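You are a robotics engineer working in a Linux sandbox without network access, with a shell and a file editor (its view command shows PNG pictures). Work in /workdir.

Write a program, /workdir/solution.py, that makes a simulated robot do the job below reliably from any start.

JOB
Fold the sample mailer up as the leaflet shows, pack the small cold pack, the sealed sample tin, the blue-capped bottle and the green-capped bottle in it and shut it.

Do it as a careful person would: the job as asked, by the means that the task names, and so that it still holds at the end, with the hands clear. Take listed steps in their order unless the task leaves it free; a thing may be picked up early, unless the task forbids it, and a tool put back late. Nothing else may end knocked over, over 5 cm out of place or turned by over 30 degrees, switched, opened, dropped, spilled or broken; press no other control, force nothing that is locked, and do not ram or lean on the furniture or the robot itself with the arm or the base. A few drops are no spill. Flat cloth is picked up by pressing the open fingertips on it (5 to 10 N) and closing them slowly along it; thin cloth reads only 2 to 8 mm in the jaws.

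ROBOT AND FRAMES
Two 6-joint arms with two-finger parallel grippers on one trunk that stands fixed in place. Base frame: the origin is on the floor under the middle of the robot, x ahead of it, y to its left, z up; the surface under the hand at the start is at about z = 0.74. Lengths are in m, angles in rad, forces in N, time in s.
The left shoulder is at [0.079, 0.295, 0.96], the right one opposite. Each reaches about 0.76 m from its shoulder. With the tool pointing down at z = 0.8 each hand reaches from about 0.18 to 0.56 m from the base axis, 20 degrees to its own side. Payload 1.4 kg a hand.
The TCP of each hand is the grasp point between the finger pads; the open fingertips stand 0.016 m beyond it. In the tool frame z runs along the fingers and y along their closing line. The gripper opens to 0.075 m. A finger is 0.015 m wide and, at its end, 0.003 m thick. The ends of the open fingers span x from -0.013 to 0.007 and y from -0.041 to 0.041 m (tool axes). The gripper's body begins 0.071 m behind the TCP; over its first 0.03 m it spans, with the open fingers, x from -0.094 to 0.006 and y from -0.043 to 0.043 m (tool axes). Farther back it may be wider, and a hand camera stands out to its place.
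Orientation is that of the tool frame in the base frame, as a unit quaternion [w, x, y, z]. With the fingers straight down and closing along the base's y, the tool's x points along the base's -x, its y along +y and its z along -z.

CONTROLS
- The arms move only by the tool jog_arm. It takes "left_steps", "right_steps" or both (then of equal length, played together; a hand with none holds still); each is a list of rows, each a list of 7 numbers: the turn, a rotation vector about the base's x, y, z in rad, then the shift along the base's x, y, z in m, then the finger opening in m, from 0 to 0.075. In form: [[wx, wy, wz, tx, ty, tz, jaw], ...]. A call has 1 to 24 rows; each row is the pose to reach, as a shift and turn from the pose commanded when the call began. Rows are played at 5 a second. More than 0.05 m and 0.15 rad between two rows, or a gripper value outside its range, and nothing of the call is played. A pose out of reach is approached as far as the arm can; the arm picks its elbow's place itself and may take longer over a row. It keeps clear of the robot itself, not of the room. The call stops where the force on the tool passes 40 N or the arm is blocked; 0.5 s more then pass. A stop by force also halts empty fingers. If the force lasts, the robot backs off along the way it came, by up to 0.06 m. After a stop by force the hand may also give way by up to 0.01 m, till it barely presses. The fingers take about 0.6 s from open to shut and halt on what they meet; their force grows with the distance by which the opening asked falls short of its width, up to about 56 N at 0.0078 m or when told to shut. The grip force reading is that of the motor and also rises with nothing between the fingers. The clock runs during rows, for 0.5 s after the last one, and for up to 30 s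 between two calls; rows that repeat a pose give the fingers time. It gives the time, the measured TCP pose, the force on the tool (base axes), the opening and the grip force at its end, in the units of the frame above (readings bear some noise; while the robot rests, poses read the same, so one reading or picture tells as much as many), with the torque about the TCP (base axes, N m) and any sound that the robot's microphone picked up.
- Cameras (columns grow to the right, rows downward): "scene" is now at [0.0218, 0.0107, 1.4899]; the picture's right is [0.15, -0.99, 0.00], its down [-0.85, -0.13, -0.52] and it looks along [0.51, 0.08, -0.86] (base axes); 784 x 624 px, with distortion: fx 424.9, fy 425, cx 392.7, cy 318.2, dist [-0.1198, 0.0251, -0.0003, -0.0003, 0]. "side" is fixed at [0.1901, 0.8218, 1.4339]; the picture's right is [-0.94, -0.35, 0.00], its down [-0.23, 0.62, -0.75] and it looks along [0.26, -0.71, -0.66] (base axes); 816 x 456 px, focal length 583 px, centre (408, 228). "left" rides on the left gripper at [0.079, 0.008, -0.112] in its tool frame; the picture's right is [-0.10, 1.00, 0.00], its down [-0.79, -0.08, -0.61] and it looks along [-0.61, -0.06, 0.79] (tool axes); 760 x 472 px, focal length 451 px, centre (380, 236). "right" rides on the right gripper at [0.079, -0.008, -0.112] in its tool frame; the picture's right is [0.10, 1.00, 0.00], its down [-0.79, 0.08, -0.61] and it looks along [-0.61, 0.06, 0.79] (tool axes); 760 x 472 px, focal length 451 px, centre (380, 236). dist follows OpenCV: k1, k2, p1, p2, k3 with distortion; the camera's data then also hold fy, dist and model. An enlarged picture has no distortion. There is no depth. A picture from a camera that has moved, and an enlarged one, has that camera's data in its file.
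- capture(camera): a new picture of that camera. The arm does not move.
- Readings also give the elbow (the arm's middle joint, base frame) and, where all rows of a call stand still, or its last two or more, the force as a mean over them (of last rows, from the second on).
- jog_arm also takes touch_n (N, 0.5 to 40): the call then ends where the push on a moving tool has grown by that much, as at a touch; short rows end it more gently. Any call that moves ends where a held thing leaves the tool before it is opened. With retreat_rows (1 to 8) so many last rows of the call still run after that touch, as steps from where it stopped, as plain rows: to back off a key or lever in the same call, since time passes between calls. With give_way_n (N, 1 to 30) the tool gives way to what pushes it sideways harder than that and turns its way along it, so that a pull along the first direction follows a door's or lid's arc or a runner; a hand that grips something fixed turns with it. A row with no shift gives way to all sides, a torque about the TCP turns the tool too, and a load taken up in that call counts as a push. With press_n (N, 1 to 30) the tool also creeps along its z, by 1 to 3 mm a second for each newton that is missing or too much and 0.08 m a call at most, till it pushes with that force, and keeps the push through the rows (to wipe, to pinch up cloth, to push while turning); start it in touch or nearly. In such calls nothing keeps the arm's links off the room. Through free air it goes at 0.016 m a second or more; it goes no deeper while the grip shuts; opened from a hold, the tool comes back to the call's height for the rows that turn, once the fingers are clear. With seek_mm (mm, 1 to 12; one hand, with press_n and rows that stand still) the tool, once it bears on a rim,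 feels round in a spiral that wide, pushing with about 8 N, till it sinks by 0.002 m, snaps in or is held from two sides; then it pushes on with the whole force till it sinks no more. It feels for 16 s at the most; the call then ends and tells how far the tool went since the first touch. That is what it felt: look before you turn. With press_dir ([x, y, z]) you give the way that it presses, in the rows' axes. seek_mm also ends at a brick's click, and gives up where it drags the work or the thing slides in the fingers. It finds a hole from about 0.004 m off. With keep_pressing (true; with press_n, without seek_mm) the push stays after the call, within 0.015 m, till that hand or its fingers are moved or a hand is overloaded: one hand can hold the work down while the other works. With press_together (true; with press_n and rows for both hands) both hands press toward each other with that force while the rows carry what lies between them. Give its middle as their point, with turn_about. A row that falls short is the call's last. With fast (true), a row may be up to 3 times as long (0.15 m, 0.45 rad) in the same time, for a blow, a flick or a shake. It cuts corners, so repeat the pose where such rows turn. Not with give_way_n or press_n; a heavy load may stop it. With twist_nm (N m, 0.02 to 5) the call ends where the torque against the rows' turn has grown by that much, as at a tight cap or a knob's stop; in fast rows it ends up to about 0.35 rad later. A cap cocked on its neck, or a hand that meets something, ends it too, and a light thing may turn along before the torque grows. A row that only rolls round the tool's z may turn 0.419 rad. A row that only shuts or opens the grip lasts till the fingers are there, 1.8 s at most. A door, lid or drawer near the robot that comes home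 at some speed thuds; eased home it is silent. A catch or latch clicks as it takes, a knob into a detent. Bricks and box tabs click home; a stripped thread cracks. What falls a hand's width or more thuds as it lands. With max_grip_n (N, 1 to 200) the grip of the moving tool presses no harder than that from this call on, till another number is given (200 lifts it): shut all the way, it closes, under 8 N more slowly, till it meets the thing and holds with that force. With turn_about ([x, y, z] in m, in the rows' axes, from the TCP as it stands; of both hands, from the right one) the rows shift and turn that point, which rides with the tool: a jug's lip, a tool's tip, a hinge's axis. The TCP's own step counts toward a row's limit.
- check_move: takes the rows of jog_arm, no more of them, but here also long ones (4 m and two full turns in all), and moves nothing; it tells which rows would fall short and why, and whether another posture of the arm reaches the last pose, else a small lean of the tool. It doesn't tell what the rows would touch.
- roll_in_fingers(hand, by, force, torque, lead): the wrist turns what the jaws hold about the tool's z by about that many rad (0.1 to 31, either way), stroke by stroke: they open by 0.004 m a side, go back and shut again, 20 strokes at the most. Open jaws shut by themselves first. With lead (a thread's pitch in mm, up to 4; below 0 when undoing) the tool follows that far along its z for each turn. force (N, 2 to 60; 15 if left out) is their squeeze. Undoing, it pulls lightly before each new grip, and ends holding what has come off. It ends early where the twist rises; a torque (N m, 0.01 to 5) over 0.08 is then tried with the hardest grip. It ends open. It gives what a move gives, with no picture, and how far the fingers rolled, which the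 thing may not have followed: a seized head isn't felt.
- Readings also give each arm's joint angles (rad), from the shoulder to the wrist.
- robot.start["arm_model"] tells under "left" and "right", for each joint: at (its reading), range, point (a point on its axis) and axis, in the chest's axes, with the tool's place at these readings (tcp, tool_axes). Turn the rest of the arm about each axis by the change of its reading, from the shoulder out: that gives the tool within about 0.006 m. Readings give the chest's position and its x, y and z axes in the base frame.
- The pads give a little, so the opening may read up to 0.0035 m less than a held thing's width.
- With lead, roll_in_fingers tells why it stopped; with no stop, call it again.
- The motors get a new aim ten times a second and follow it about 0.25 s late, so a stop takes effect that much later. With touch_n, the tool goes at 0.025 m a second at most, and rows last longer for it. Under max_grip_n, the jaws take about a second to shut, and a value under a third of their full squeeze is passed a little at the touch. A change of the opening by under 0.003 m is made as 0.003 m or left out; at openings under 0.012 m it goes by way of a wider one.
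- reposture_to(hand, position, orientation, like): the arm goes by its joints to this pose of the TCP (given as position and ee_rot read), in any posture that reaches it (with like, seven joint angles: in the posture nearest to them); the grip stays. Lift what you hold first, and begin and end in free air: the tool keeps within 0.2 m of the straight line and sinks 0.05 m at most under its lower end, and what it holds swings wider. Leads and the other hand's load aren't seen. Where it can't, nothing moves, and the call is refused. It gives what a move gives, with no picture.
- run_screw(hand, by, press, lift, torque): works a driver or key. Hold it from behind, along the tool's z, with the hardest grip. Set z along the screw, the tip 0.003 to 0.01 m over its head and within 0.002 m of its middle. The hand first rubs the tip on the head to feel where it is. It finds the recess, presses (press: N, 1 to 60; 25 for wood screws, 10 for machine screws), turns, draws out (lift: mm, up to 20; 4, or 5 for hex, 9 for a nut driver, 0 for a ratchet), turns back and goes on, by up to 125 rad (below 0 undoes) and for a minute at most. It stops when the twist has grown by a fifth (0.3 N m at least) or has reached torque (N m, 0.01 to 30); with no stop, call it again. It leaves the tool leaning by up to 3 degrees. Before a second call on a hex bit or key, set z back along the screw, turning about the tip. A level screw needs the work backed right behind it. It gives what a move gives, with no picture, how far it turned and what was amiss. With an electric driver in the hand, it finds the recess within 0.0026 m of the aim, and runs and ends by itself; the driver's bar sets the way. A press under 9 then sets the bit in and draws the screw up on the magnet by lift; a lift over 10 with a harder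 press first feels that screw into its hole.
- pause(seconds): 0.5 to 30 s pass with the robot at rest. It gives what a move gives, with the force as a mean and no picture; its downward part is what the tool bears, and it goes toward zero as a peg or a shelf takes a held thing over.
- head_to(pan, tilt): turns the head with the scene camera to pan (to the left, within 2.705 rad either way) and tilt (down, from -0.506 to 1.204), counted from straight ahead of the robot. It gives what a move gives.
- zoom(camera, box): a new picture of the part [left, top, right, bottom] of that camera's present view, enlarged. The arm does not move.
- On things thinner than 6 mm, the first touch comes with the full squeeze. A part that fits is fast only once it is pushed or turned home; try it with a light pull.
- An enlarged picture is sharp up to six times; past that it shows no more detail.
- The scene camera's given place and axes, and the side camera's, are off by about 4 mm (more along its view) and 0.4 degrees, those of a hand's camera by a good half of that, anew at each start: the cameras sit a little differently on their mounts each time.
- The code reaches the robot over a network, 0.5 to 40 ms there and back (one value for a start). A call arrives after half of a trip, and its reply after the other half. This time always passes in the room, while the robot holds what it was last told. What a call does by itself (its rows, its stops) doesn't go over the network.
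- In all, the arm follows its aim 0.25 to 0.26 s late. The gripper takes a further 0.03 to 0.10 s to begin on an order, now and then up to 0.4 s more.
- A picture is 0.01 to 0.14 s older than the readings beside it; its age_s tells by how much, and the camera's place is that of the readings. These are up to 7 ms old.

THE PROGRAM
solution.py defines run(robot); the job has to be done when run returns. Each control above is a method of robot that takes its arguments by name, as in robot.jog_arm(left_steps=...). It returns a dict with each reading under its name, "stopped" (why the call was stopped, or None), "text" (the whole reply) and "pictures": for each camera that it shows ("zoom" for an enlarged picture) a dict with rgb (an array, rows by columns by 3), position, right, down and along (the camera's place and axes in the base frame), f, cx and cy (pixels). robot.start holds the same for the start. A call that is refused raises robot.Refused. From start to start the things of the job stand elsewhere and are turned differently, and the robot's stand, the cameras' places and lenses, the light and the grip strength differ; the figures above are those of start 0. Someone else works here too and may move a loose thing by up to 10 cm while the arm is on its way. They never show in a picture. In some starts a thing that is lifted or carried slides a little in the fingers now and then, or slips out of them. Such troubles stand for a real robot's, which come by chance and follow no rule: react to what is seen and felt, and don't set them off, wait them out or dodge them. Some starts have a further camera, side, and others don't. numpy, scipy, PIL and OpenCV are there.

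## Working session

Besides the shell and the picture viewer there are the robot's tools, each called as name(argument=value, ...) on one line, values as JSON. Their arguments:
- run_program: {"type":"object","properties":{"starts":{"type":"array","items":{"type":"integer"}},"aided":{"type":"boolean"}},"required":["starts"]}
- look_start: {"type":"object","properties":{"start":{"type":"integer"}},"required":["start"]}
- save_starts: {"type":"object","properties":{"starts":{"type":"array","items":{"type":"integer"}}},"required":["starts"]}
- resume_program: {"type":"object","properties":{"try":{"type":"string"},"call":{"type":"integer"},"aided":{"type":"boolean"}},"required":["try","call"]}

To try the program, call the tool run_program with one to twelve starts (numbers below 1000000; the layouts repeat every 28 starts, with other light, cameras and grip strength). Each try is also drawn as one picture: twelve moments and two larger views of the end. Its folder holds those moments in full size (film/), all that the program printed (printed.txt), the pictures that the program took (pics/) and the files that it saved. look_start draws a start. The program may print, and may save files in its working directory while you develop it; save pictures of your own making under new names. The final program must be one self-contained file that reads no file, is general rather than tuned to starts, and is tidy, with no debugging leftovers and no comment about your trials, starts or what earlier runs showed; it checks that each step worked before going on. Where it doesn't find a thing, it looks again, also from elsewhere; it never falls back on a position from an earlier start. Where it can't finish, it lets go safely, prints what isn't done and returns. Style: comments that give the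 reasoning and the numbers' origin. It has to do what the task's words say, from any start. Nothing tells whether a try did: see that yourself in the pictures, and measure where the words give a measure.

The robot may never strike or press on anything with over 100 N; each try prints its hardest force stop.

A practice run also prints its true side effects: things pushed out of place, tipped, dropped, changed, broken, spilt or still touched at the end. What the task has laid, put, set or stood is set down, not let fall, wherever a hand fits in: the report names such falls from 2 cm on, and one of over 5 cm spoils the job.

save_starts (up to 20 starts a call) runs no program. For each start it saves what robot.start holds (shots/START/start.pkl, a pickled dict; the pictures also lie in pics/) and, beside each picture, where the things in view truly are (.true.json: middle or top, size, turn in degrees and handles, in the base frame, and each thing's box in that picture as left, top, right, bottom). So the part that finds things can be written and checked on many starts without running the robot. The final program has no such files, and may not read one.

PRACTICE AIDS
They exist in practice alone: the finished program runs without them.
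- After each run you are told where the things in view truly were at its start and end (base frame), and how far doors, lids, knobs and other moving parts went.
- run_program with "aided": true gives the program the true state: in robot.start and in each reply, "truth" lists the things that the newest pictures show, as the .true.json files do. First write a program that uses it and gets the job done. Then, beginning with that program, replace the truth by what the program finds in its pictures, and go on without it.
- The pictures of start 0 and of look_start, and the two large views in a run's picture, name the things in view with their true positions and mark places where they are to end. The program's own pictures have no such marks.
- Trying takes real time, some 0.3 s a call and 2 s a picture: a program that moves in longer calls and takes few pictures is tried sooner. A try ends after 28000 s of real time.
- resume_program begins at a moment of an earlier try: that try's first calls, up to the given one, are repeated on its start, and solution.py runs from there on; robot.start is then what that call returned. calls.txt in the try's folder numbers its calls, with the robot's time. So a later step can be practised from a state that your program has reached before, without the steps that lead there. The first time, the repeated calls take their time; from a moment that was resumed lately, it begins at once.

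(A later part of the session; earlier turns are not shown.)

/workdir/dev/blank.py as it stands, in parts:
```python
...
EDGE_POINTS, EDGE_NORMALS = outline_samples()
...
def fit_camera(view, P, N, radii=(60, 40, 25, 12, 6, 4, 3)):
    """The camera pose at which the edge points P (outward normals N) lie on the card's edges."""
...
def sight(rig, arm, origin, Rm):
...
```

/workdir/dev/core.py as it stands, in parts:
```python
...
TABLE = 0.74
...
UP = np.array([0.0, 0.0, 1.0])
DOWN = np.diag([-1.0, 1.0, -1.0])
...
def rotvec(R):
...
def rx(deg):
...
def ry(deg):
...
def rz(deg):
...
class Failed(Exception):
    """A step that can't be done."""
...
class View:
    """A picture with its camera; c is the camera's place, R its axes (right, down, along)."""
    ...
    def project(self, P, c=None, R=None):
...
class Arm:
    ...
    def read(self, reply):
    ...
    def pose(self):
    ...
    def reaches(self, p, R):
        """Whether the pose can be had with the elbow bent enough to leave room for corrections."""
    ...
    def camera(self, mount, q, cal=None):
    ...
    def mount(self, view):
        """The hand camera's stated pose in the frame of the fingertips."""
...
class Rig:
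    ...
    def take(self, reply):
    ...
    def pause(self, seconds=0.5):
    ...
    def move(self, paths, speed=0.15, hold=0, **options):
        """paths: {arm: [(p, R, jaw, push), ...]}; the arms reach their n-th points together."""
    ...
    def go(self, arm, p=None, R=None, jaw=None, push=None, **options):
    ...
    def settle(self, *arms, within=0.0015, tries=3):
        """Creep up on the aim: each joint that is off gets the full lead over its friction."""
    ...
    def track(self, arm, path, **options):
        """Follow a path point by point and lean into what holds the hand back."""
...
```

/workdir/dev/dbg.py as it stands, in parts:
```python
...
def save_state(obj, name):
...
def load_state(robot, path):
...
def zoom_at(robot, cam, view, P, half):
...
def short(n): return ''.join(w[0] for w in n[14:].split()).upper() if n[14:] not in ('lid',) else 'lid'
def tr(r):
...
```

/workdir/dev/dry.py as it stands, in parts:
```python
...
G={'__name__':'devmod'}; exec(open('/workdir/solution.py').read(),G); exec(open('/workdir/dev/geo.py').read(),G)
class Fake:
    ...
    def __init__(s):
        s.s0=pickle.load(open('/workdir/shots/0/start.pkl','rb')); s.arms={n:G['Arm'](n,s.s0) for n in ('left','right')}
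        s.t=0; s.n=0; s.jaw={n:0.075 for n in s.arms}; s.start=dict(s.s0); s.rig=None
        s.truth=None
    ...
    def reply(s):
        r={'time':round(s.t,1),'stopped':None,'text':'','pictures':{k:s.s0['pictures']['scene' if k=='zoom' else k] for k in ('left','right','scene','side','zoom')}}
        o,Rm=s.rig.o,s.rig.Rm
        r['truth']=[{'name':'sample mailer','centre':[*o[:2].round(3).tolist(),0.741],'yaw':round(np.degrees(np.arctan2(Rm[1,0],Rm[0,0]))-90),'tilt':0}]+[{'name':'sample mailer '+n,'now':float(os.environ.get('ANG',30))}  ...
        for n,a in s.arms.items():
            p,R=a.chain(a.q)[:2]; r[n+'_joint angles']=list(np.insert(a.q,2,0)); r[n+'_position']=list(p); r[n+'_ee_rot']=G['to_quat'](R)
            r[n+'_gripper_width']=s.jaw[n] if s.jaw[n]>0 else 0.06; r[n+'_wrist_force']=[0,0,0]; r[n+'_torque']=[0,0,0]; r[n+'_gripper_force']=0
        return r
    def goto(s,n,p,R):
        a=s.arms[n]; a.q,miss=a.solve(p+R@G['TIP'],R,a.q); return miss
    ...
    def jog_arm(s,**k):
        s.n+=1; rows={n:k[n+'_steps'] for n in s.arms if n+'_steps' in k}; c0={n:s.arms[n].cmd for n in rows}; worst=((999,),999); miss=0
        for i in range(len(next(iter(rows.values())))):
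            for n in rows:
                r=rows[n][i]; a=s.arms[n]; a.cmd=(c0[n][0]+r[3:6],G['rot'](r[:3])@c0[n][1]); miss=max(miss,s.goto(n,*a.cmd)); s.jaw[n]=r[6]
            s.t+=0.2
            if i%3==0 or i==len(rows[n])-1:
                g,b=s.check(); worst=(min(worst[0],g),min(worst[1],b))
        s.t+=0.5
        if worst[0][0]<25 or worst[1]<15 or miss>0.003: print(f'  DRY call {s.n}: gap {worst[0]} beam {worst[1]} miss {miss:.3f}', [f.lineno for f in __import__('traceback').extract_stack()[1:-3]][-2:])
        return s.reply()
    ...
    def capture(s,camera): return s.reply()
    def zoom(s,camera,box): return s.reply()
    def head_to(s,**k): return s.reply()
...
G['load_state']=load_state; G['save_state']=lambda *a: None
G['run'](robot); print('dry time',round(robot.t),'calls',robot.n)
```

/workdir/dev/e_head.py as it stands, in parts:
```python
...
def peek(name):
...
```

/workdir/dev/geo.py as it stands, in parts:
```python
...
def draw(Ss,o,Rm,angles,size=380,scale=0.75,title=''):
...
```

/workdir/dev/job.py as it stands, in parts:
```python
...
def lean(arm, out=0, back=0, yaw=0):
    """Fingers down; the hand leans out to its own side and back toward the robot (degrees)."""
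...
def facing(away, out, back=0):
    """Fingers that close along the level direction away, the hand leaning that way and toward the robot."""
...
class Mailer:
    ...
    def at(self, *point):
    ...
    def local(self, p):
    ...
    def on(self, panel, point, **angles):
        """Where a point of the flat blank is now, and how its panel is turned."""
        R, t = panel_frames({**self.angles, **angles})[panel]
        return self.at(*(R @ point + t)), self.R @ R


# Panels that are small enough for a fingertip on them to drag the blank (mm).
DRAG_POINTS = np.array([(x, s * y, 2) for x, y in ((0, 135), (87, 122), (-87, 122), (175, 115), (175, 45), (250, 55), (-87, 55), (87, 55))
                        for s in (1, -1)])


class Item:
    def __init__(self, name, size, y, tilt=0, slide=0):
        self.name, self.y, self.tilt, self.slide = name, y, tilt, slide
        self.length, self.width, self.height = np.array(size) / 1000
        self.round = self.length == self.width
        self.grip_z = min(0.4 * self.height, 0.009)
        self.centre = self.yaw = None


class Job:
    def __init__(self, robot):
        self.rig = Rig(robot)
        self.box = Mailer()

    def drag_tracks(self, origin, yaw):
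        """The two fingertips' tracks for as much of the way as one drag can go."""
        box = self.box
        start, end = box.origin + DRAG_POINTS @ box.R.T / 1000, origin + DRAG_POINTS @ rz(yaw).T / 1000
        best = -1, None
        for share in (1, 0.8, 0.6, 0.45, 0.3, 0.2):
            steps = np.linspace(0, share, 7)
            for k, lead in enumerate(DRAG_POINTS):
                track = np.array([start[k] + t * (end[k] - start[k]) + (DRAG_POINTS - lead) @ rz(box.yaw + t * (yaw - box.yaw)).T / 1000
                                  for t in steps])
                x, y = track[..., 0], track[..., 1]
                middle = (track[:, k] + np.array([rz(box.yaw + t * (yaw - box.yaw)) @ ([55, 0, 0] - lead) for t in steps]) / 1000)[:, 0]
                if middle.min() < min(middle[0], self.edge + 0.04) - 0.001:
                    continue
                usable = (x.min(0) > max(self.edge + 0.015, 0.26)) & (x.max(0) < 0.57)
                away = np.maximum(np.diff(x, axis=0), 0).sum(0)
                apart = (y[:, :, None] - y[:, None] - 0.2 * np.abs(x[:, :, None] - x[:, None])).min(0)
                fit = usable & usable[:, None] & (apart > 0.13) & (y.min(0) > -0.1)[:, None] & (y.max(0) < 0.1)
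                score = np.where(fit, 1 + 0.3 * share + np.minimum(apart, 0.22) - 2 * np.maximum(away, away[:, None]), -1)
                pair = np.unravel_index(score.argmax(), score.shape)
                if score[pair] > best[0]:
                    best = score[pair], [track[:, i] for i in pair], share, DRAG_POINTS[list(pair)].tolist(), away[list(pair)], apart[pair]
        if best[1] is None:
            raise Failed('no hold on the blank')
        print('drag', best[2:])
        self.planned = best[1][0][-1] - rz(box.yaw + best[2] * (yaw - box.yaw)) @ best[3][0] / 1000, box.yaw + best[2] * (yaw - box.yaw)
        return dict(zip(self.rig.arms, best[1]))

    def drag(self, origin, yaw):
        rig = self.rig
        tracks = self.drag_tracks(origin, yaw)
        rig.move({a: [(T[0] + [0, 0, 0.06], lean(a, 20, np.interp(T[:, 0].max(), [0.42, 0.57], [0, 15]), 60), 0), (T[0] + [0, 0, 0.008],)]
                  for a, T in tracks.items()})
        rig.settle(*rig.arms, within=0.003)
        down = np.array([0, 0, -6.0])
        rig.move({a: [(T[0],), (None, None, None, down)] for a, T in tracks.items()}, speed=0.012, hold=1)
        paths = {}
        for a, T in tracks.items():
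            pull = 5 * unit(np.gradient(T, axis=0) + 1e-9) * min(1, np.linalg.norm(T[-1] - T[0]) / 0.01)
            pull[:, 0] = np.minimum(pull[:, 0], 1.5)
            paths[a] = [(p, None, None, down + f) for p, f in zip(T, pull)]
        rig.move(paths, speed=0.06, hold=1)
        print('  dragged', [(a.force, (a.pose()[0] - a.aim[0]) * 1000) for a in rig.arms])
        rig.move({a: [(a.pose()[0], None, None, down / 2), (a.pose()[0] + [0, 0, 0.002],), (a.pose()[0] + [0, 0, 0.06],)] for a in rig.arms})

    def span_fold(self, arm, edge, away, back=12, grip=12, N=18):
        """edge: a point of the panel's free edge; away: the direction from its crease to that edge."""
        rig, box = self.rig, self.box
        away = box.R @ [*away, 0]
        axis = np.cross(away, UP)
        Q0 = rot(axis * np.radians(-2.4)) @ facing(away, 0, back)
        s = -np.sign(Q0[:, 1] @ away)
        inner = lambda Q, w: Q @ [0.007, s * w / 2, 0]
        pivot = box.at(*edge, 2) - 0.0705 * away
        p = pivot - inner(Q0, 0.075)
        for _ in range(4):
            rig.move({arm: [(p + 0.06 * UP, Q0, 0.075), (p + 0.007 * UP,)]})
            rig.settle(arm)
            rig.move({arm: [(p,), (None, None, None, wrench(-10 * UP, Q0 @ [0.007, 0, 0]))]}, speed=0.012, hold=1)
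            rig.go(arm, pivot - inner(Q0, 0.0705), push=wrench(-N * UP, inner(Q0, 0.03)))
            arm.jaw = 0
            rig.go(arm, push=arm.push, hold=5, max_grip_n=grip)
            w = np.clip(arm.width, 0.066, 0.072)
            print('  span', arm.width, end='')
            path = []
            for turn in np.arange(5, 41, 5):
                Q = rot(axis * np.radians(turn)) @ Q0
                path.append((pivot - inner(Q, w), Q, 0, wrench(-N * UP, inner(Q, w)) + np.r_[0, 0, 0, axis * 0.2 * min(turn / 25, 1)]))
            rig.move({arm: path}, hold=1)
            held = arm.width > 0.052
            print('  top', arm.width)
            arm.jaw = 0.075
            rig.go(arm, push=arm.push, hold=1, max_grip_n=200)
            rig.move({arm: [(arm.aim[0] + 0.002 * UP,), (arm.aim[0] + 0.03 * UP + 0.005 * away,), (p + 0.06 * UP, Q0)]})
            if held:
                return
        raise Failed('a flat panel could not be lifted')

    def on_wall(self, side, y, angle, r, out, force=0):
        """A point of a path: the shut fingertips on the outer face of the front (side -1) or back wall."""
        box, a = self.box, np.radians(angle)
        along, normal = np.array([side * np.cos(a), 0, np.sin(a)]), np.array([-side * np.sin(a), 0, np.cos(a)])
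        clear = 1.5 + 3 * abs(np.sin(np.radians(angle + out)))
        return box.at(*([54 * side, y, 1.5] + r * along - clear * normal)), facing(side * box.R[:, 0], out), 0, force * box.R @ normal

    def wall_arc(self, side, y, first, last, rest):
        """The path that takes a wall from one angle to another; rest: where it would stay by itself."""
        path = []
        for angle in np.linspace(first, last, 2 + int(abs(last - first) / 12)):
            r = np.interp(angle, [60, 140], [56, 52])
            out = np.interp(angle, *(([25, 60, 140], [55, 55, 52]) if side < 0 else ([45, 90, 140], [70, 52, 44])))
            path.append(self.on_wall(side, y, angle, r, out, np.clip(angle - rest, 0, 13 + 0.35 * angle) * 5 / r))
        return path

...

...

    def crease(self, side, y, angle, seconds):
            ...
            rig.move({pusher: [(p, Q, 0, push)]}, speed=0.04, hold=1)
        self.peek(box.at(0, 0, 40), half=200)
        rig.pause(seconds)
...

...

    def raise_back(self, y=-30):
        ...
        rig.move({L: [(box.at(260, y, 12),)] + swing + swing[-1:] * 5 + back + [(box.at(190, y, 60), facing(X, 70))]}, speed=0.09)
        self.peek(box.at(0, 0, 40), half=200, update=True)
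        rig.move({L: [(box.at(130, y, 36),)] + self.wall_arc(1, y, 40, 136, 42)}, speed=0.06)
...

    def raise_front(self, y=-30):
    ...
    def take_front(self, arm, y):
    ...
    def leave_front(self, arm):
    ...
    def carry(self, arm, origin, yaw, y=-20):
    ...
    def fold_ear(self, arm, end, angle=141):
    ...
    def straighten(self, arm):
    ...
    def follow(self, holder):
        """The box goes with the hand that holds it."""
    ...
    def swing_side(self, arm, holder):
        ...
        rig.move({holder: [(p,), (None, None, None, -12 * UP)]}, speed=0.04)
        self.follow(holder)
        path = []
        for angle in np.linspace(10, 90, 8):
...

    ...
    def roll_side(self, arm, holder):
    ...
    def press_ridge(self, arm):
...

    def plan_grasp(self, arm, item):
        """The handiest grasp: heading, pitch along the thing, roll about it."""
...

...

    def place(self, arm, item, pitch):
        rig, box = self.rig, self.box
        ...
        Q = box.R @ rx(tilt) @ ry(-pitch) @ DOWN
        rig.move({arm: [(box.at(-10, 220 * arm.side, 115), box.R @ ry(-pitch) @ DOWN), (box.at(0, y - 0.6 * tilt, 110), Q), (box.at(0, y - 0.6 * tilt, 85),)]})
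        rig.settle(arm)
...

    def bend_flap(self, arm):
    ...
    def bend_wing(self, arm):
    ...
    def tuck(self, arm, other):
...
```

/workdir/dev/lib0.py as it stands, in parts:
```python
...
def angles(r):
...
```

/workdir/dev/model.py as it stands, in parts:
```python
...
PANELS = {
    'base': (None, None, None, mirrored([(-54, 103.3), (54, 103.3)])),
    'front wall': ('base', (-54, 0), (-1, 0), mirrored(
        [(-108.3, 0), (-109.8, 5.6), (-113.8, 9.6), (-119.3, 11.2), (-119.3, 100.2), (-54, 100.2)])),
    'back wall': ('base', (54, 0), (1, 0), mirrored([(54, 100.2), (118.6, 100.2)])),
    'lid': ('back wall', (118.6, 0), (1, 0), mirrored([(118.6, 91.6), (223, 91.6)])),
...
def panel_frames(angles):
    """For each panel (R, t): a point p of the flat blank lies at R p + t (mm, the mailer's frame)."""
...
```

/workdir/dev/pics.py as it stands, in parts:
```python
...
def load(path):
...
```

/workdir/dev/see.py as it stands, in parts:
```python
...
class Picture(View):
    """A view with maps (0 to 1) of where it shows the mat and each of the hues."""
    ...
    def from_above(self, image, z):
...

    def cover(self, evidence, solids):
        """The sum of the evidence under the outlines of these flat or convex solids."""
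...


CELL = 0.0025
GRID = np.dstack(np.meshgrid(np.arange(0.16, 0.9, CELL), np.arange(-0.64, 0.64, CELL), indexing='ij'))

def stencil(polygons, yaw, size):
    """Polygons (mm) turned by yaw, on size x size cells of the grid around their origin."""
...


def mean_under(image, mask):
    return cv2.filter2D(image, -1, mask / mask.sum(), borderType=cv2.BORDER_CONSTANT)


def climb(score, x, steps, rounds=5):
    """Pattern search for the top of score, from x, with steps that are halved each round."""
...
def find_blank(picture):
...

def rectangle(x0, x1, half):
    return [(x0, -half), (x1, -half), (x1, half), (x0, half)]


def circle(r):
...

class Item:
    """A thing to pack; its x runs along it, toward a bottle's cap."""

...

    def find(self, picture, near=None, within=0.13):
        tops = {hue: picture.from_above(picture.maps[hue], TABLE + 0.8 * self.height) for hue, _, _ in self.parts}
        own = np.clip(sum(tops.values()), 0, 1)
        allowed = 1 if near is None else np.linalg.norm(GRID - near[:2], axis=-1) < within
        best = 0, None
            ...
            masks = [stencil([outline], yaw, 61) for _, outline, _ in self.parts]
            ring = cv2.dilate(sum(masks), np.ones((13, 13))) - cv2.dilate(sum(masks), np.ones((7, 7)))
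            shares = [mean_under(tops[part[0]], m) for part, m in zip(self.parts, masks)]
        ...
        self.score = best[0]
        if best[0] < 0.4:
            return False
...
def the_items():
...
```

```bash
cd /workdir; python3 - <<'EOF'
import re
s=open('dev/job.py').read()
a=s.index('class Item:'); b=s.index('    def drag_tracks')
s=s[:a]+'''class Job:
    def __init__(self, robot):
        self.rig = Rig(robot)
        self.box = Mailer()
        self.items = the_items()
        self.head = None
        self.head_shift, self.head_turn = np.zeros(3), np.eye(3)
        self.backdrop = np.zeros(GRID.shape[:2], np.float32)

    # ------------------------------------------------------------ looking

    def park(self, *arms):
        """The hands wait beside the table's top as the head sees it."""
        self.rig.move({a: [([0.3, 0.48 * a.side, 0.96], DOWN)] for a in arms or self.rig.arms}, speed=0.22)

    def picture(self, points):
        """An enlarged picture from the head of the part of its view that holds these points."""
        uv, size = self.head.project(points), np.array(self.head.rgb.shape[1::-1])
        half = min(((np.ptp(uv, axis=0) + 40) / size).max(), 1) * size / 2
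        middle = np.clip((uv.min(0) + uv.max(0)) / 2, half, size - half)
        box = np.r_[middle - half, middle + half].round().astype(int).tolist()
        picture = Picture(self.rig.robot.zoom(camera='scene', box=box)['pictures']['zoom'])
        picture.c, picture.R = picture.c + self.head_shift, self.head_turn @ picture.R
        return picture

    def look(self, *panels):
        """Fit the mailer's place and the angles of these panels to its outline in a new picture."""
        box = self.box
        for _ in range(3):
            before = box.origin
            picture = self.picture(np.concatenate(box.solids()))
            share = box.fit(picture, picture.card_evidence(self.backdrop), panels)
            if np.linalg.norm(box.origin - before) < 0.03 and share > 0.9:
                break
        return picture

    def survey(self):
        """Find the blank, the table's edges, the leaflet and the things to pack."""
        rig, box = self.rig, self.box
        self.park()
        rig.take(rig.robot.head_to(pan=0.0, tilt=1.0))
        self.head = View(rig.robot.capture(camera='scene')['pictures']['scene'])
        corners = np.array([(x, y, TABLE) for x in (0.2, 0.85) for y in (-0.58, 0.58)])
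        picture = self.picture(corners)
        share, box.origin, box.yaw = find_blank(picture)
        if share < 0.6:
            raise Failed('the flat mailer was not found')
        self.backdrop = find_leaflet(picture, box)
        picture = self.look()
        c, R = fit_camera(picture, box.origin + EDGE_POINTS @ box.R.T, EDGE_NORMALS @ box.R.T, (6, 4, 3, 3))[:2]
        self.head_shift, self.head_turn = c - picture.c, R @ picture.R.T
        print('head', self.head_shift * 1000, np.degrees(rotvec(self.head_turn)))
        picture = self.picture(corners)
        self.edge, self.sides = find_table(picture)
        self.leaflet = GRID[self.backdrop > 0][:, 0].min(initial=0.9)
        # The base stays on the table, and the hands do their work where they can lean every way.
        self.turned = np.array([max(0.38, self.edge + 0.06), -0.01, TABLE])
        self.home = np.array([np.clip(self.edge + 0.08, 0.43, 0.46), 0, TABLE])
        print('table', self.edge, self.sides, self.leaflet)
        self.find_items()

    def find_items(self, items=None):
        picture = self.picture(np.array([(x, y, TABLE) for x in (self.edge, 0.8) for y in self.sides]))
        for item in (items or self.items)[::-1]:
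            if not item.find(picture, away=[i.centre for i in self.items if i is not item and i.centre is not None]):
                raise Failed(f'the {item.name} was not found')
        return picture

    def calibrate(self):
        """Each hand camera looks at the flat blank from several sides, which tells where the hand truly is."""
        rig, box = self.rig, self.box
        middle = box.at(60, 0, 0)
        middle = np.array([np.clip(middle[0] - 0.06, 0.34, 0.44), 0.5 * middle[1], TABLE])
        for arm in rig.arms:
            for x, y, z, out, back, yaw in SIGHTS:
                s = arm.side
                rig.go(arm, middle + [x, y * s, z], rx(-s * out) @ ry(-back) @ rz(-s * yaw) @ DOWN, 0, speed=0.2)
                rig.settle(arm)
                if sight(rig, arm, box.origin, box.R):
                    res = arm.calibrate()
            if len(arm.sights) < 4:
                raise Failed('a hand camera does not see the blank')
            print(res.round(1), (arm.cal * 1000).round(1))
            self.park(arm)

    # ------------------------------------------------------------ making room

    def room(self):
        """For each cell of the grid, its distance from all that the mailer and the low hands will sweep."""
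        box, blank = self.box, [p[3] for p in PANELS.values()]
        swept = [(blank, box.origin + t * (self.turned - box.origin), box.yaw + t * (90 - box.yaw)) for t in np.linspace(0, 1, 16)]
        swept += [([rectangle(-250, 410, 80)], self.turned + [0.02, 0, 0], 90), ([circle(245)], self.turned, 0), ([circle(245)], self.home, 0),
                  ([rectangle(-370, 370, 85)], self.home - [0.01, 0, 0], 90)]
        free = np.ones(GRID.shape[:2], np.uint8)
        for polygons, origin, yaw in swept:
            draw(free, polygons, yaw, (origin[:2] - GRID[0, 0]) / CELL, 0)
        return cv2.distanceTransform(free, cv2.DIST_L2, 5) * CELL

    def make_room(self):
        """What lies in the way, or so far off that only a flat grasp reaches it, is set aside."""
        room = self.room()
        for item in sorted(self.items, key=lambda i: -abs(i.centre[1])):
            arm = self.rig.arms[int(item.centre[1] < 0)]
            outline = np.concatenate(item.solids(*item.centre[:2], item.yaw))[:, :2]
            cells = np.clip((outline - GRID[0, 0]) / CELL, 0, np.array(room.shape) - 1).astype(int)
            print('room', item.name, room[cells[:, 0], cells[:, 1]].min())
            if room[cells[:, 0], cells[:, 1]].min() < 0.01 or not self.plan_grasp(arm, item, STEEP):
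                self.set_aside(item, room)

    def set_aside(self, item, room):
        rig = self.rig
        arm, pitch = self.pick(item, STEEP + FLAT)
        reach = np.linalg.norm(GRID - arm.points[0][:2], axis=-1)
        margin = np.min([room - 0.06, GRID[..., 0] - self.edge - 0.055, GRID[..., 1] - self.sides[0] - 0.04, self.sides[1] - 0.04 - GRID[..., 1],
                         cv2.distanceTransform((self.backdrop == 0).astype(np.uint8), cv2.DIST_L2, 5) * CELL - 0.1,
                         reach - 0.2 - 0.004 * pitch, 0.55 - reach, 0.5 - np.abs(GRID[..., 1]), arm.side * GRID[..., 1]]
                        + [np.linalg.norm(GRID - i.centre[:2], axis=-1) - 0.095 for i in self.items if i is not item], 0)
        score = np.minimum(margin, 0.005) - 0.02 * np.linalg.norm(GRID - item.centre[:2], axis=-1)
        p = np.r_[GRID.reshape(-1, 2)[score.argmax()], TABLE + item.grip_z]
        print('aside', item.name, p, margin.ravel()[score.argmax()])
        heading = np.degrees(np.arctan2(*(p - arm.points[0])[1::-1]))
        rig.move({arm: [(p + 0.04 * UP, rz(heading) @ ry(-pitch) @ DOWN), (p + 0.012 * UP,)]})
        rig.settle(arm, within=0.003)
        rig.go(arm, p + 0.001 * UP, speed=0.015, hold=1)
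        rig.go(arm, jaw=min(item.width + 0.02, 0.075), hold=3)
        rig.go(arm, p + 0.07 * UP)
        item.centre, item.yaw = p - item.grip_z * UP, heading

    # ------------------------------------------------------------ the flat blank

    def turn_blank(self):
        box = self.box
        self.park()
        self.look()
        for _ in range(9):
            if np.linalg.norm(box.origin - self.turned) < 0.02 and abs(box.yaw - 90) < 6:
                return
            self.drag(self.turned, 90)
            self.park()
            box.origin, box.yaw = (box.origin + 2 * self.planned[0]) / 3, (box.yaw + 2 * self.planned[1]) / 3
            self.look()
        raise Failed('the blank could not be turned')

    def lift_edges(self):
        """The front wall and the flap get enough of a set for a fingertip to go under them."""
        box = self.box
        for arm, panel, edge, need in ((self.rig.right, 'front wall', (-119.3, -40), 15), (self.rig.left, 'flap', (284, -20), 18)):
            for _ in range(5):
                if box.angles[panel] > need:
                    break
                self.span_fold(arm, edge, (np.sign(edge[0]), 0))
                self.park(arm)
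                box.angles[panel] = max(box.angles[panel], 10)
                self.look(panel)

'''+s[b:]
a=s.index('    def plan_grasp'); b=s.index('    def place(')
s=s[:a]+'''    def plan_grasp(self, arm, item, pitches):
        """The handiest grasp that the arm reaches; the jaws square up a thing that lies askew between them."""
        p = item.centre + item.grip_z * UP
        bearing = np.degrees(np.arctan2(*(p - arm.points[0])[1::-1]))
        options = []
        for flip, askew in itertools.product((0, 180), range(-40, 41, 10)):
            heading = bearing + askew if item.round else (item.yaw + flip + askew - bearing + 180) % 360 - 180 + bearing
            if abs(heading - bearing) < 112 and (item.width < 0.03 or abs(askew) <= 20):
                options += [(abs(askew) / 10 + abs(pitch - 22) / 10 + abs(roll) / 5 + abs(heading - bearing) / 60, heading, pitch, roll)
                            for pitch in pitches for roll in (0, 8 * np.sign(bearing - heading))]
        for _, heading, pitch, roll in sorted(options):
            Q = rz(heading) @ rx(roll) @ ry(-pitch) @ DOWN
            if all(arm.reaches(x, Q) for x in (p, p + 0.05 * UP)):
                print('  grasp', item.name, round(heading), round(item.yaw), pitch, roll)
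                return p, Q, pitch
        return None

    def pick(self, item, pitches):
        rig = self.rig
        for _ in range(5):
            arm = rig.arms[int(item.centre[1] < 0)]
            plan = self.plan_grasp(arm, item, pitches)
            if not plan:
                raise Failed(f'the {item.name} is out of reach')
            p, Q, pitch = plan
            # From here the hand camera has the whole thing in view, ahead of the fingers.
            hover = p + Q @ [0.02, 0, -0.06] + 0.012 * UP
            rig.move({arm: [(hover + 0.04 * UP, Q, 0.075), (hover,)]})
            rig.pause()
            picture = Picture(rig.robot.capture(camera=arm.name)['pictures'][arm.name])
            picture.c, picture.R = arm.camera(arm.mount(picture), arm.q)
            expected = item.centre
            if item.find(picture, near=expected):
                print('  found', item.name, (item.centre - expected) * 1000, item.yaw, item.score)
                plan = self.plan_grasp(arm, item, pitches)
                if np.linalg.norm(item.centre - expected) > 0.02 or not plan:
                    continue
                p, Q, pitch = plan
                rig.move({arm: [(p + 0.05 * UP, Q), (p + 0.016 * UP,)]})
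                rig.settle(arm, within=0.003)
                rig.go(arm, p, speed=0.03)
                rig.settle(arm)
                arm.jaw = 0
                rig.go(arm, hold=8, max_grip_n=20)
                print('  picked', arm.width, (arm.pose()[0] - p) * 1000)
                if abs(arm.width - item.width) < 0.005:
                    rig.go(arm, p + 0.04 * UP)
                    return arm, pitch
                rig.go(arm, jaw=0.075, hold=2)
            rig.go(arm, arm.aim[0] + 0.06 * UP)
            self.park()
            self.find_items([item])
        raise Failed(f'the {item.name} could not be picked up')

'''+s[b:]
s=s.replace('''        return self.at(*(R @ point + t)), self.R @ R

''','''        return self.at(*(R @ point + t)), self.R @ R

    def solids(self):
        Rm = self.R
        return [self.origin + (SLABS[name] @ R.T + t) @ Rm.T / 1000 for name, (R, t) in panel_frames(self.angles).items()]

    def fit(self, picture, evidence, panels):
        """Move the model until its outline covers the card; gives the share of the outline that agrees."""
        start = np.array([*self.origin[:2], self.yaw, *(self.angles[p] for p in panels)])

        def score(v):
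            self.origin, self.yaw = np.array([v[0], v[1], TABLE]), v[2]
            self.angles.update(zip(panels, v[3:]))
            # An angle that the outline doesn't show stays as expected.
            return picture.cover(evidence, self.solids())[0] - 3 * np.abs(v - start)[3:].sum()
        score(climb(score, start, [0.016, 0.016, 6] + [12] * len(panels), 7)[0])
        mask = picture.cover(evidence, self.solids())[1] > 0
        return (evidence[mask] > 0.5).sum() / max((np.abs(evidence[mask]) > 0.5).sum(), 1)

''')
s=s.replace('''# Panels that are small''','''SLABS = {name: np.array([(*p, z) for p in panel[3] for z in (0, 3)]) for name, panel in PANELS.items()}
SIGHTS = [(-.03, .12, .10, 0, 15, 20), (-.04, .06, .07, 35, 10, 0), (0, .12, .07, 40, 0, 60), (.02, .04, .08, 10, 35, 40),
          (-.07, .0, .07, 0, 0, -20), (-.06, .1, .07, 0, 30, 90), (0.02, .1, .06, 20, 40, -10)]
STEEP, FLAT = (22, 30, 14), (38, 46, 54)
# Panels that are small''')
s=s.replace("self.peek(box.at(0, 0, 40), half=200, update=True)","self.peek(box.at(0, 0, 40), half=200)")
s=s.replace(", update=True)",")")
s=s.replace("(box.at(-10, 220 * arm.side, 115), box.R @ ry(-pitch) @ DOWN), (box.at(0, y - 0.6 * tilt, 110), Q)","(box.at(-10, 240 * arm.side, 55), box.R @ ry(-pitch) @ DOWN), (box.at(-10, 190 * arm.side, 112),), (box.at(0, y - 0.6 * tilt, 110), Q)")
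s=s.replace("            self.follow(holder)\n            rig.track(arm, [self.over","            self.follow(holder)\n            rig.track(arm, [self.over")
s+='''
    # ------------------------------------------------------------ the job

    def ready(self, arm):
        self.rig.go(arm, self.box.at(-20, 220 * arm.side, 125), self.box.R @ lean(arm, 35, 10, 30))

    def hold_box(self, arm, y=50):
        self.take_front(arm, y * arm.side)
        self.rig.go(arm, push=-12 * UP)
        self.look('front wall')
        self.grasp = self.box.local(arm.pose()[0]), self.box.yaw, arm.pose()[1]

    def let_go(self, arm):
        self.leave_front(arm)
        self.park(arm)

    def back_wall(self):
        box = self.box
        self.raise_back()
        self.rig.move({self.rig.left: [(box.at(200, -30, 90), facing(box.R[:, 0], 55))]})
        self.park()
        box.angles.update({'back wall': 88, 'lid': -21, 'left back ear': -43, 'right back ear': -43})
        self.look('back wall', 'lid', 'flap', 'front wall')

    def front_wall(self):
        box = self.box
        self.raise_front()
        self.rig.move({self.rig.right: [(box.at(-140, -10, 80),)], self.rig.left: [(box.at(-15, -30, 258), facing(box.R[:, 0], 0, 40))]})
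        self.park(self.rig.right)
        self.rig.go(self.rig.left, box.at(190, -30, 262))
        self.park(self.rig.left)
        box.angles.update({'front wall': 92, 'left front ear': -43, 'right front ear': -43})
        self.look('back wall', 'lid', 'flap', 'front wall')

    def square_up(self):
        L = self.rig.left
        box = self.box
        self.rig.move({L: [(box.at(190, -30, 262), facing(box.R[:, 0], 0, 40)), (box.at(-40, -30, 258),), (box.at(-45, -30, 120), facing(box.R[:, 0], 0, 27))]})
        self.carry(L, self.home, 0)
        self.park(L)
        self.look('back wall', 'lid', 'flap', 'front wall', *(p for p in PANELS if 'ear' in p))

    def ears(self, arm, holder):
        self.hold_box(holder)
        self.ready(arm)
        self.fold_ear(arm, 1)
        self.fold_ear(arm, -1)
        self.park(arm)
        ears = [arm.name + end for end in (' back ear', ' front ear')]
        self.box.angles.update(dict.fromkeys(ears, 86))
        self.look('back wall', 'lid', *ears)

    def side_wall(self, arm, holder):
        self.ready(arm)
        self.swing_side(arm, holder)
        self.roll_side(arm, holder)
        self.park(arm)
        self.let_go(holder)
        self.box.angles.update({arm.name + ' ' + k: v for k, v in (('outer wall', 90), ('wall top', 82), ('inner wall', 96), ('back ear', 90), ('front ear', 90))})
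        self.look('back wall', 'lid', arm.name + ' outer wall')

    def pack(self):
        for item in self.items:
            self.find_items([item])
            arm, pitch = self.pick(item, STEEP)
            self.place(arm, item, pitch)
            self.rig.go(arm, self.box.at(-20, 200 * arm.side, 130))
            self.park(arm)
            self.look()

    def stages(self):
        L, R = self.rig.arms
        box = self.box

        def right_ears():
            self.ears(R, L)
            self.let_go(L)

        def left_ears():
            self.ears(L, R)
            self.ready(L)
            self.straighten(L)
            self.park(L)
            self.look('back wall', 'lid')

        def left_side():
            self.side_wall(L, R)

        def right_side():
            self.hold_box(L)
            self.side_wall(R, L)

        def ridges():
            for arm in (L, R):
                self.press_ridge(arm)
                self.park(arm)
            self.look('lid', 'flap')

        def flap():
            self.hold_box(R, 40)
            self.bend_flap(L)
            self.park(L)
            box.angles['flap'] = 61
            self.look('lid', 'flap')

        def left_wing():
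            self.bend_wing(L)
            self.park(L)
            self.let_go(R)
            box.angles['left wing'] = 92
            self.look('lid', 'flap', 'left wing')

        def right_wing():
            self.hold_box(L, 40)
            self.bend_wing(R)
            self.park(R)
            self.let_go(L)
            box.angles['right wing'] = 92
            self.look('lid', 'flap', 'left wing', 'right wing')

        def shut():
            self.rig.go(L, box.at(-20, 200, 140))
            self.tuck(R, L)
            self.park()
            box.angles.update({'lid': 90, 'flap': 90})
            self.look('lid')
        return [self.survey, self.calibrate, self.make_room, self.turn_blank, self.lift_edges, self.back_wall, self.front_wall, self.square_up,
                right_ears, left_ears, left_side, right_side, ridges, self.pack, flap, left_wing, right_wing, shut]
'''
open('dev/job.py','w').write(s)

s=open('dev/see.py').read()
s=s.replace('''    def cover(self''','''    def card_evidence(self, backdrop):
        """1 where the picture shows card, -1 where it shows the mat or the leaflet, 0 where an arm may hide either."""
        rows, columns = np.array(backdrop.shape) - 1
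        corners = np.array([(0, 0), (rows, 0), (rows, columns), (0, columns)])
        seen_at = self.project(np.c_[GRID[0, 0] + CELL * corners, np.full(4, TABLE)])
        behind = cv2.warpPerspective(backdrop, cv2.getPerspectiveTransform(np.float32(corners[:, ::-1]), np.float32(seen_at)), self.light.shape[::-1])
        return self.maps['card'] * (behind >= 0) - self.maps['mat'] - self.maps['white'] * (behind > 0)

    def cover(self''')
a=s.index('def stencil'); b=s.index('def mean_under')
s=s[:a]+'''def draw(mask, polygons, yaw, cell, value=1):
    """Fill polygons (mm), turned by yaw, around a cell of the grid."""
    for polygon in polygons:
        P = np.array(polygon, float) @ rz(yaw)[:2, :2].T / 1000 / CELL + cell
        cv2.fillPoly(mask, [np.round(16 * P[:, ::-1]).astype(np.int32)], value, shift=4)
    return mask


def stencil(polygons, yaw, size):
    return draw(np.zeros((size, size), np.uint8), polygons, yaw, size // 2).astype(np.float32)


'''+s[b:]
s=s.replace('''def rectangle(''','''def find_leaflet(picture, box):
    """On the grid: 1 where the leaflet shows white paper, -1 where it or the bench behind it is as brown as card."""
    white, card = (picture.from_above(picture.maps[hue], TABLE) > 0.5 for hue in ('white', 'card'))
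    backdrop = np.zeros(white.shape, np.float32)
    _, labels, stats, _ = cv2.connectedComponentsWithStats((white & (GRID[..., 0] > 0.5) & (np.abs(GRID[..., 1]) < 0.5)).astype(np.uint8))
    for k, (_, _, width, _, _) in enumerate(stats):
        if k and width * CELL > 0.25:
            cv2.fillConvexPoly(backdrop, cv2.convexHull(cv2.findNonZero((labels == k).astype(np.uint8))), 1)
    blank = draw(np.zeros(white.shape, np.uint8), [p[3] for p in PANELS.values()], box.yaw, (box.origin[:2] - GRID[0, 0]) / CELL)
    clutter = card & (cv2.dilate(blank, np.ones((17, 17))) == 0)
    backdrop[cv2.dilate(clutter.astype(np.uint8), np.ones((5, 5))) > 0] = -1
    return backdrop


def find_table(picture):
    """The x of the table's front edge and the y of its right and left edges."""
    mat = picture.from_above(picture.maps['mat'] * (picture.light > -0.3), TABLE) > 0.5
    x, y = GRID[mat.sum(1) * CELL > 0.2, 0, 0], GRID[0, mat.sum(0) * CELL > 0.1, 1]
    if len(x) == 0 or len(y) == 0:
        raise Failed('the table was not found')
    return x.min(), (y.min(), y.max())


def rectangle(''')
s=s.replace("def find(self, picture, near=None, within=0.13):","def find(self, picture, near=None, away=()):")
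s=s.replace("allowed = 1 if near is None else np.linalg.norm(GRID - near[:2], axis=-1) < within","""allowed = True if near is None else np.linalg.norm(GRID - near[:2], axis=-1) < 0.05
        for other in away:
            allowed = allowed & (np.linalg.norm(GRID - other[:2], axis=-1) > 0.025)""")
s=s.replace("ring = cv2.dilate(sum(masks), np.ones((13, 13))) - cv2.dilate(sum(masks), np.ones((7, 7)))","ring = cv2.dilate(sum(masks), np.ones((17, 17))) - cv2.dilate(sum(masks), np.ones((11, 11)))")
s=s.replace("if best[0] < 0.4:","if best[0] < (0.4 if len(self.parts) > 1 else 0.6):")
open('dev/see.py','w').write(s)
s=open('dev/blank.py').read()
open('dev/blank.py','w').write(s)
EOF
cat > dev/e_job.py <<'EOF'

PEEK=False
DRY=os.getcwd()=='/tmp/dry'
def mine(n): return n[14:].replace('lid wing','wing').replace('tuck ','')
class Spy:
    """keeps the newest truth"""
    def __init__(s,r): s.r=r; s.last=r.start; s.n=0
    def __getattr__(s,k):
        v=getattr(s.r,k)
        if k in('start','Refused') or not callable(v): return v
        def f(**a):
            s.last=v(**a); s.n+=1; return s.last
        return f
def _peek(self,p=None,half=130,cam='side',update=False,tag=''):
    if not PEEK: return
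    rig=self.rig; v=getattr(rig,'sidev',None)
    if v is None or cam=='scene': cam,v,half='scene',self.head,half*0.65
    r=zoom_at(rig.robot,cam,v,self.box.at(0,0,30) if p is None else p,half)
    print('   truth',tag,tr(r))
Job.peek=_peek
_look=Job.look
def look(self,*panels,**k):
    box=self.box; before=(box.origin.copy(),box.yaw,dict(box.angles))
    if DRY: return None
    pic=_look(self,*panels,**k); r=self.rig.robot.last
    T={mine(t['name']):t['now'] for t in r.get('truth',[]) if 'now' in t}; m=[t for t in r.get('truth',[]) if t['name']=='sample mailer']
    err=f"err {((box.origin[:2]-m[0]['centre'][:2])*1000).round().astype(int)} {(box.yaw-m[0]['yaw']-90+180)%360-180:.1f}" if m else ''
    print(f"LOOK t{r['time']:.0f}",box.origin[:2].round(3),round(box.yaw,1),err,' '.join(f"{short('sample mailer '+p)}={box.angles[p]:.0f}/{T.get(p,float('nan')):.0f}" for p in panels),'|',' '.join(f"{short('sample mailer '+p)}={v:.0f}" for p,v in sorted(T.items()) if p not in panels and abs(v-box.angles[p])>3))
    self.nlook=getattr(self,'nlook',0)+1
    pickle.dump(dict(pic=r['pictures']['zoom'],shift=self.head_shift,turn=self.head_turn,backdrop=self.backdrop.astype(np.int8),before=before,after=(box.origin,box.yaw,dict(box.angles)),panels=panels,truth=r.get('truth'),q=[a.q for a in self.rig.arms]),open(f'look_{self.nlook:02d}.pkl','wb'))
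    return pic
Job.look=look
def tip(a): return box.local(a.pose()[0]).round(1)
def begin(robot,path=None):
    global rig,L,R,job,box
    robot=Spy(robot)
    if path: job=load_state(robot,path)
    else:
        job=Job(robot)
        job.rig.sidev=View(robot.start['pictures']['side']) if 'side' in robot.start['pictures'] else None
    rig=job.rig; L,R=rig.arms; box=job.box
def stages(first=None,last=None):
    S=job.stages(); names=[s.__name__ for s in S]
    for s in S[names.index(first) if first else 0:names.index(last)+1 if last else None]:
        print('==',s.__name__); s(); save_state(job,s.__name__)
def guard(f):
    def run(robot):
        try: f(robot)
        except Failed as e: print('FAILED',e)
    return run
EOF
cat > dev/build.sh <<'EOF'
#!/bin/bash
cd /workdir; cat dev/core.py dev/model.py dev/blank.py dev/see.py dev/job.py dev/dbg.py dev/e_job.py "$@" > solution.py; python3 -m py_compile solution.py
EOF
cat > dev/x.py <<'EOF'
@guard
def run(robot):
    begin(robot)
    stages(last='lift_edges')
EOF
dev/build.sh dev/x.py; grep -n "def save_state" -A6 dev/dbg.py
```

```text
4:def save_state(obj, name):
5-    _reg()
6-    rig = getattr(obj, 'rig', obj); robot = rig.robot; rig.robot = None; rep = rig.reply; rig.reply = None
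7-    pickle.dump(obj, open(f'state_{name}.pkl', 'wb')); rig.robot = robot; rig.reply = rep
8-    print('CHECKPOINT', name, 'time', rep['time'])
9-def load_state(robot, path):
10-    _reg()
```

run_program(starts=[0], aided=true)

```text
start 0: the program crashed; ended at 5 s after 5 calls; force stops 0; side effects: none; picture: runs/066_start0/film.png
truly, at the start (base frame, m): sample mailer middle [0.434, 0.024, 0.741], turned -102.0 degrees; small cold pack middle [0.553, -0.292, 0.749], turned -42.0 degrees; sample mailer inside top [0.438, 0.023, 0.743], turned -102.0 degrees; sealed sample tin middle [0.346, -0.294, 0.751], turned 144.0 degrees; blue-capped bottle middle [0.389, 0.423, 0.753], turned -12.0 degrees; green-capped bottle middle [0.626, 0.329, 0.753], turned -111.0 degrees; sample mailer right front ear middle [0.324, -0.079, 0.741], turned to -0.0 degrees (shut 90.0, open 0.0); sample mailer left front ear middle [0.377, 0.163, 0.741], turned to -0.0 degrees (shut 90.0, open 0.0); sample mailer right outer wall middle [0.405, -0.109, 0.741], turned to -0.0 degrees (shut 90.0, open 0.0); sample mailer right wall top middle [0.397, -0.144, 0.741], turned to 0.0 degrees (shut 90.0, open 0.0); sample mailer right inner wall middle [0.39, -0.179, 0.741], turned to 0.0 degrees (shut 90.0, open 0.0); sample mailer front wall middle [0.35, 0.042, 0.741], turned to 0.0 degrees (shut 90.0, open 0.0); sample mailer left wall top middle [0.47, 0.192, 0.741], turned to 0.0 degrees (shut 90.0, open 0.0); sample mailer left outer wall middle [0.463, 0.157, 0.741], turned to -0.0 degrees (shut 90.0, open 0.0); sample mailer left inner wall middle [0.478, 0.226, 0.741], turned to 0.0 degrees (shut 90.0, open 0.0); sample mailer right back ear middle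 [0.49, -0.115, 0.741], turned to 0.0 degrees (shut 90.0, open 0.0)
truly, at the end (base frame, m): sample mailer middle [0.434, 0.024, 0.741], turned -102.0 degrees; small cold pack middle [0.553, -0.292, 0.749], turned -42.0 degrees; sample mailer inside top [0.438, 0.023, 0.743], turned -102.0 degrees; sealed sample tin middle [0.346, -0.294, 0.751], turned 144.0 degrees; blue-capped bottle middle [0.389, 0.423, 0.753], turned -12.0 degrees; green-capped bottle middle [0.626, 0.329, 0.753], turned -111.0 degrees; sample mailer right inner wall middle [0.39, -0.179, 0.741], turned to 0.0 degrees (shut 90.0, open 0.0); sample mailer left inner wall middle [0.478, 0.226, 0.741], turned to 0.0 degrees (shut 90.0, open 0.0); sample mailer left front ear middle [0.377, 0.163, 0.741], turned to -0.0 degrees (shut 90.0, open 0.0); sample mailer left wall top middle [0.47, 0.192, 0.741], turned to 0.0 degrees (shut 90.0, open 0.0); sample mailer right wall top middle [0.397, -0.144, 0.741], turned to 0.0 degrees (shut 90.0, open 0.0); sample mailer left outer wall middle [0.463, 0.157, 0.741], turned to -0.0 degrees (shut 90.0, open 0.0); sample mailer right outer wall middle [0.405, -0.109, 0.741], turned to -0.0 degrees (shut 90.0, open 0.0)
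truly, parts that move: sample mailer right front ear turns from 90 (shut) to 0 (open) degrees: -0 at the start, -0 to -0 on the way, -0 at the end; sample mailer left front ear turns from 90 (shut) to 0 (open) degrees: -0 at the start, -0 to -0 on the way, -0 at the end; sample mailer right outer wall turns from 90 (shut) to 0 (open) degrees: -0 at the start, -0 to -0 on the way, -0 at the end; sample mailer right wall top turns from 90 (shut) to 0 (open) degrees: 0 at the start, 0 to 0 on the way, 0 at the end; sample mailer right inner wall turns from 90 (shut) to 0 (open) degrees: 0 at the start, 0 to 0 on the way, 0 at the end; sample mailer front wall turns from 90 (shut) to 0 (open) degrees: 0 at the start, 0 to 0 on the way, 0 at the end; sample mailer left wall top turns from 90 (shut) to 0 (open) degrees: 0 at the start, 0 to 0 on the way, 0 at the end; sample mailer left outer wall turns from 90 (shut) to 0 (open) degrees: -0 at the start, -0 to -0 on the way, -0 at the end
== survey
Traceback (most recent call last):
  File "solution.py", line 1513, in run
    try: f(robot)
         ~^^^^^^^
  File "solution.py", line 1519, in run
    stages(last='lift_edges')
    ~~~~~~^^^^^^^^^^^^^^^^^^^
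  File "solution.py", line 1510, in stages
    print('==',s.__name__); s(); save_state(job,s.__name__)
                            ~^^
  File "solution.py", line 723, in survey
    picture = self.look()
  File "solution.py", line 1493, in look
    print(f"LOOK t{r['time']:.0f}",box.origin[:2].round(3),round(box.yaw,1),err,' '.join(f"{short('sample mailer '+p)}={box.angles[p]:.0f}/{T.get(p,float('nan')):.0f}" for p in panels),'|',' '.join(f"{short('sample mailer '+p)}={v:.0f}" for p,v in sorted(T.items()) if p not in panels and abs(v-box.angles[p])>3))
                   ~^^^^^^^^
KeyError: 'time'
```

```bash
cd /workdir; sed -i "s/t{r\['time'\]:.0f}/t{self.rig.reply['time']:.0f}/" dev/e_job.py; python3 - <<'EOF'
s=open('/workdir/dev/e_job.py').read()
s=s.replace("    if DRY: return None\n","    if DRY and hasattr(self,'edge'):\n        if hasattr(self,'planned'): box.origin,box.yaw=self.planned; box.origin=np.r_[box.origin[:2],TABLE]; del self.planned\n        for p in panels: box.angles[p]+=10*(0<box.angles[p]<20)\n        return None\n")
open('/workdir/dev/e_job.py','w').write(s)
s=open('/workdir/dev/dry.py').read()
s=s.replace("shots/0/start.pkl','rb')","shots/%s/start.pkl'%os.environ.get('S',0),'rb')")
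a=s.index("        o,Rm=s.rig.o"); b=s.index("        for n,a in s.arms.items():\n            p,R=a.chain")
s=s[:a]+"        r['truth']=[]\n"+s[b:]
s=s.replace("s.jaw[n] if s.jaw[n]>0 else 0.06","s.jaw[n] if s.jaw[n]>0 else s.width()")
s=s.replace("    def goto(","""    def width(s):
        f=sys._getframe()
        while f:
            if 'item' in f.f_locals and f.f_code.co_name in('pick','place','set_aside'): return f.f_locals['item'].width
            if f.f_code.co_name=='span_fold': return 0.06
            if f.f_code.co_name=='seat_side': return 0.009
            f=f.f_back
        return 0.002
    def goto(""")
s=s.replace("G['run'](robot)","""import json,glob
def sight(rig,arm,o,R): arm.sights.append(0); return True
G['sight']=sight; G['Arm'].calibrate=lambda s: np.zeros(1)
T={t['name']:t for f in glob.glob('/workdir/shots/%s/pics/*.true.json'%os.environ.get('S',0)) for t in json.load(open(f))['things']}
def find(s,picture,near=None,away=()):
    if s.centre is None: t=[x for k,x in T.items() if s.name in k][0]; s.centre=np.array([*t['centre'][:2],0.74]); s.yaw=t['yaw']
    s.score=1; return True
G['Item'].find=find
G['run'](robot)""")
s=s.replace("[1:-3]][-2:]","[1:-4]][-2:]")
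open('/workdir/dev/dry.py','w').write(s)
EOF
cat > dev/x.py <<'EOF'
@guard
def run(robot):
    begin(robot)
    stages()
EOF
dev/build.sh dev/x.py; time python3 dev/dry.py 2>&1 | grep "miss [lr]\|Error\|dry\|DRY\|FAIL\|==\|table\|head\|aside\|room\|grasp\|^drag\|File" | cut -c1-200
```

```text
== survey
  File "/workdir/dev/dry.py", line 63, in <module>
    G['run'](robot); print('dry time',round(robot.t),'calls',robot.n)
  File "<string>", line 1516, in run
  File "<string>", line 1522, in run
  File "<string>", line 1513, in stages
  File "<string>", line 719, in survey
  File "<string>", line 532, in find_blank
  File "<string>", line 506, in stencil
  File "<string>", line 57, in draw
  File "<string>", line 358, in panel_frames
AttributeError: 'int' object has no attribute 'get'
real	0m0.761s
user	0m0.832s
sys	0m0.122s
```

```bash
cd /workdir; sed -i 's/\bdraw(/paint(/g' dev/see.py dev/job.py; dev/build.sh dev/x.py; time python3 dev/dry.py 2>&1 | grep "miss [lr]\|Error\|dry\|DRY\|FAIL\|==\|table\|head\|aside\|room\|grasp\|^drag\|File" | cut -c1-200
```

```text
== survey
head [0.347  1.1576 6.4658] [-0.0578  0.2136 -0.0892]
table 0.28500000000000014 (np.float64(-0.452500000000004), np.float64(0.5524999999999746)) 0.5000000000000003
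== calibrate
== make_room
room blue-capped bottle 0.005
  grasp blue-capped bottle -12 -12 22 0
  grasp blue-capped bottle -12 -12 22 0
aside blue-capped bottle [0.39  0.465 0.749] 0.004999998956918716
room green-capped bottle 0.05896124
  grasp green-capped bottle 69 -111 30 -8.0
room tin 0.0
  grasp tin 1 144 22 0
  DRY call 72: gap (563, 'forearm', 'forearm') beam 2 miss 0.000 [786, 1175]
  grasp tin 1 144 22 0
aside tin [ 0.3325 -0.42    0.7488] -0.00950775295495987
room cold pack 0.0
  grasp cold pack -42 -42 22 0
  grasp cold pack -42 -42 22 0
aside cold pack [ 0.575  -0.255   0.7472] -0.01061626523733139
== turn_blank
drag (0.45, [[87, 122, 2], [0, -135, 2]], array([0.    , 0.0137]), np.float64(0.20376119774293475))
drag (1, [[250, 55, 2], [87, -55, 2]], array([0., 0.]), np.float64(0.141))
== lift_edges
== back_wall
== front_wall
== square_up
== right_ears
== left_ears
== left_side
== right_side
== ridges
== pack
  grasp cold pack 5 5 22 0
  grasp cold pack 5 5 22 0
  grasp tin -24 -24 22 0
  DRY call 411: gap (570, 'forearm', 'forearm') beam 2 miss 0.000 [1377, 1175]
  grasp tin -24 -24 22 0
  grasp blue-capped bottle 27 27 22 0
  grasp blue-capped bottle 27 27 22 0
  grasp green-capped bottle 69 -111 30 -8.0
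  grasp green-capped bottle 69 -111 30 -8.0
== flap
== left_wing
== right_wing
== shut
  DRY call 549: gap (13, 'body', 'tip') beam 182 miss 0.000 [1435, 1291]
  DRY call 550: gap (15, 'body', 'tip') beam 182 miss 0.000 [1292, 316]
  DRY call 551: gap (12, 'body', 'tip') beam 182 miss 0.000 [1292, 316]
  DRY call 552: gap (14, 'body', 'tip') beam 182 miss 0.000 [1292, 316]
  DRY call 553: gap (16, 'body', 'tip') beam 165 miss 0.000 [1294, 321]
dry time 1068 calls 562
real	0m29.448s
user	0m29.306s
sys	0m0.212s
```

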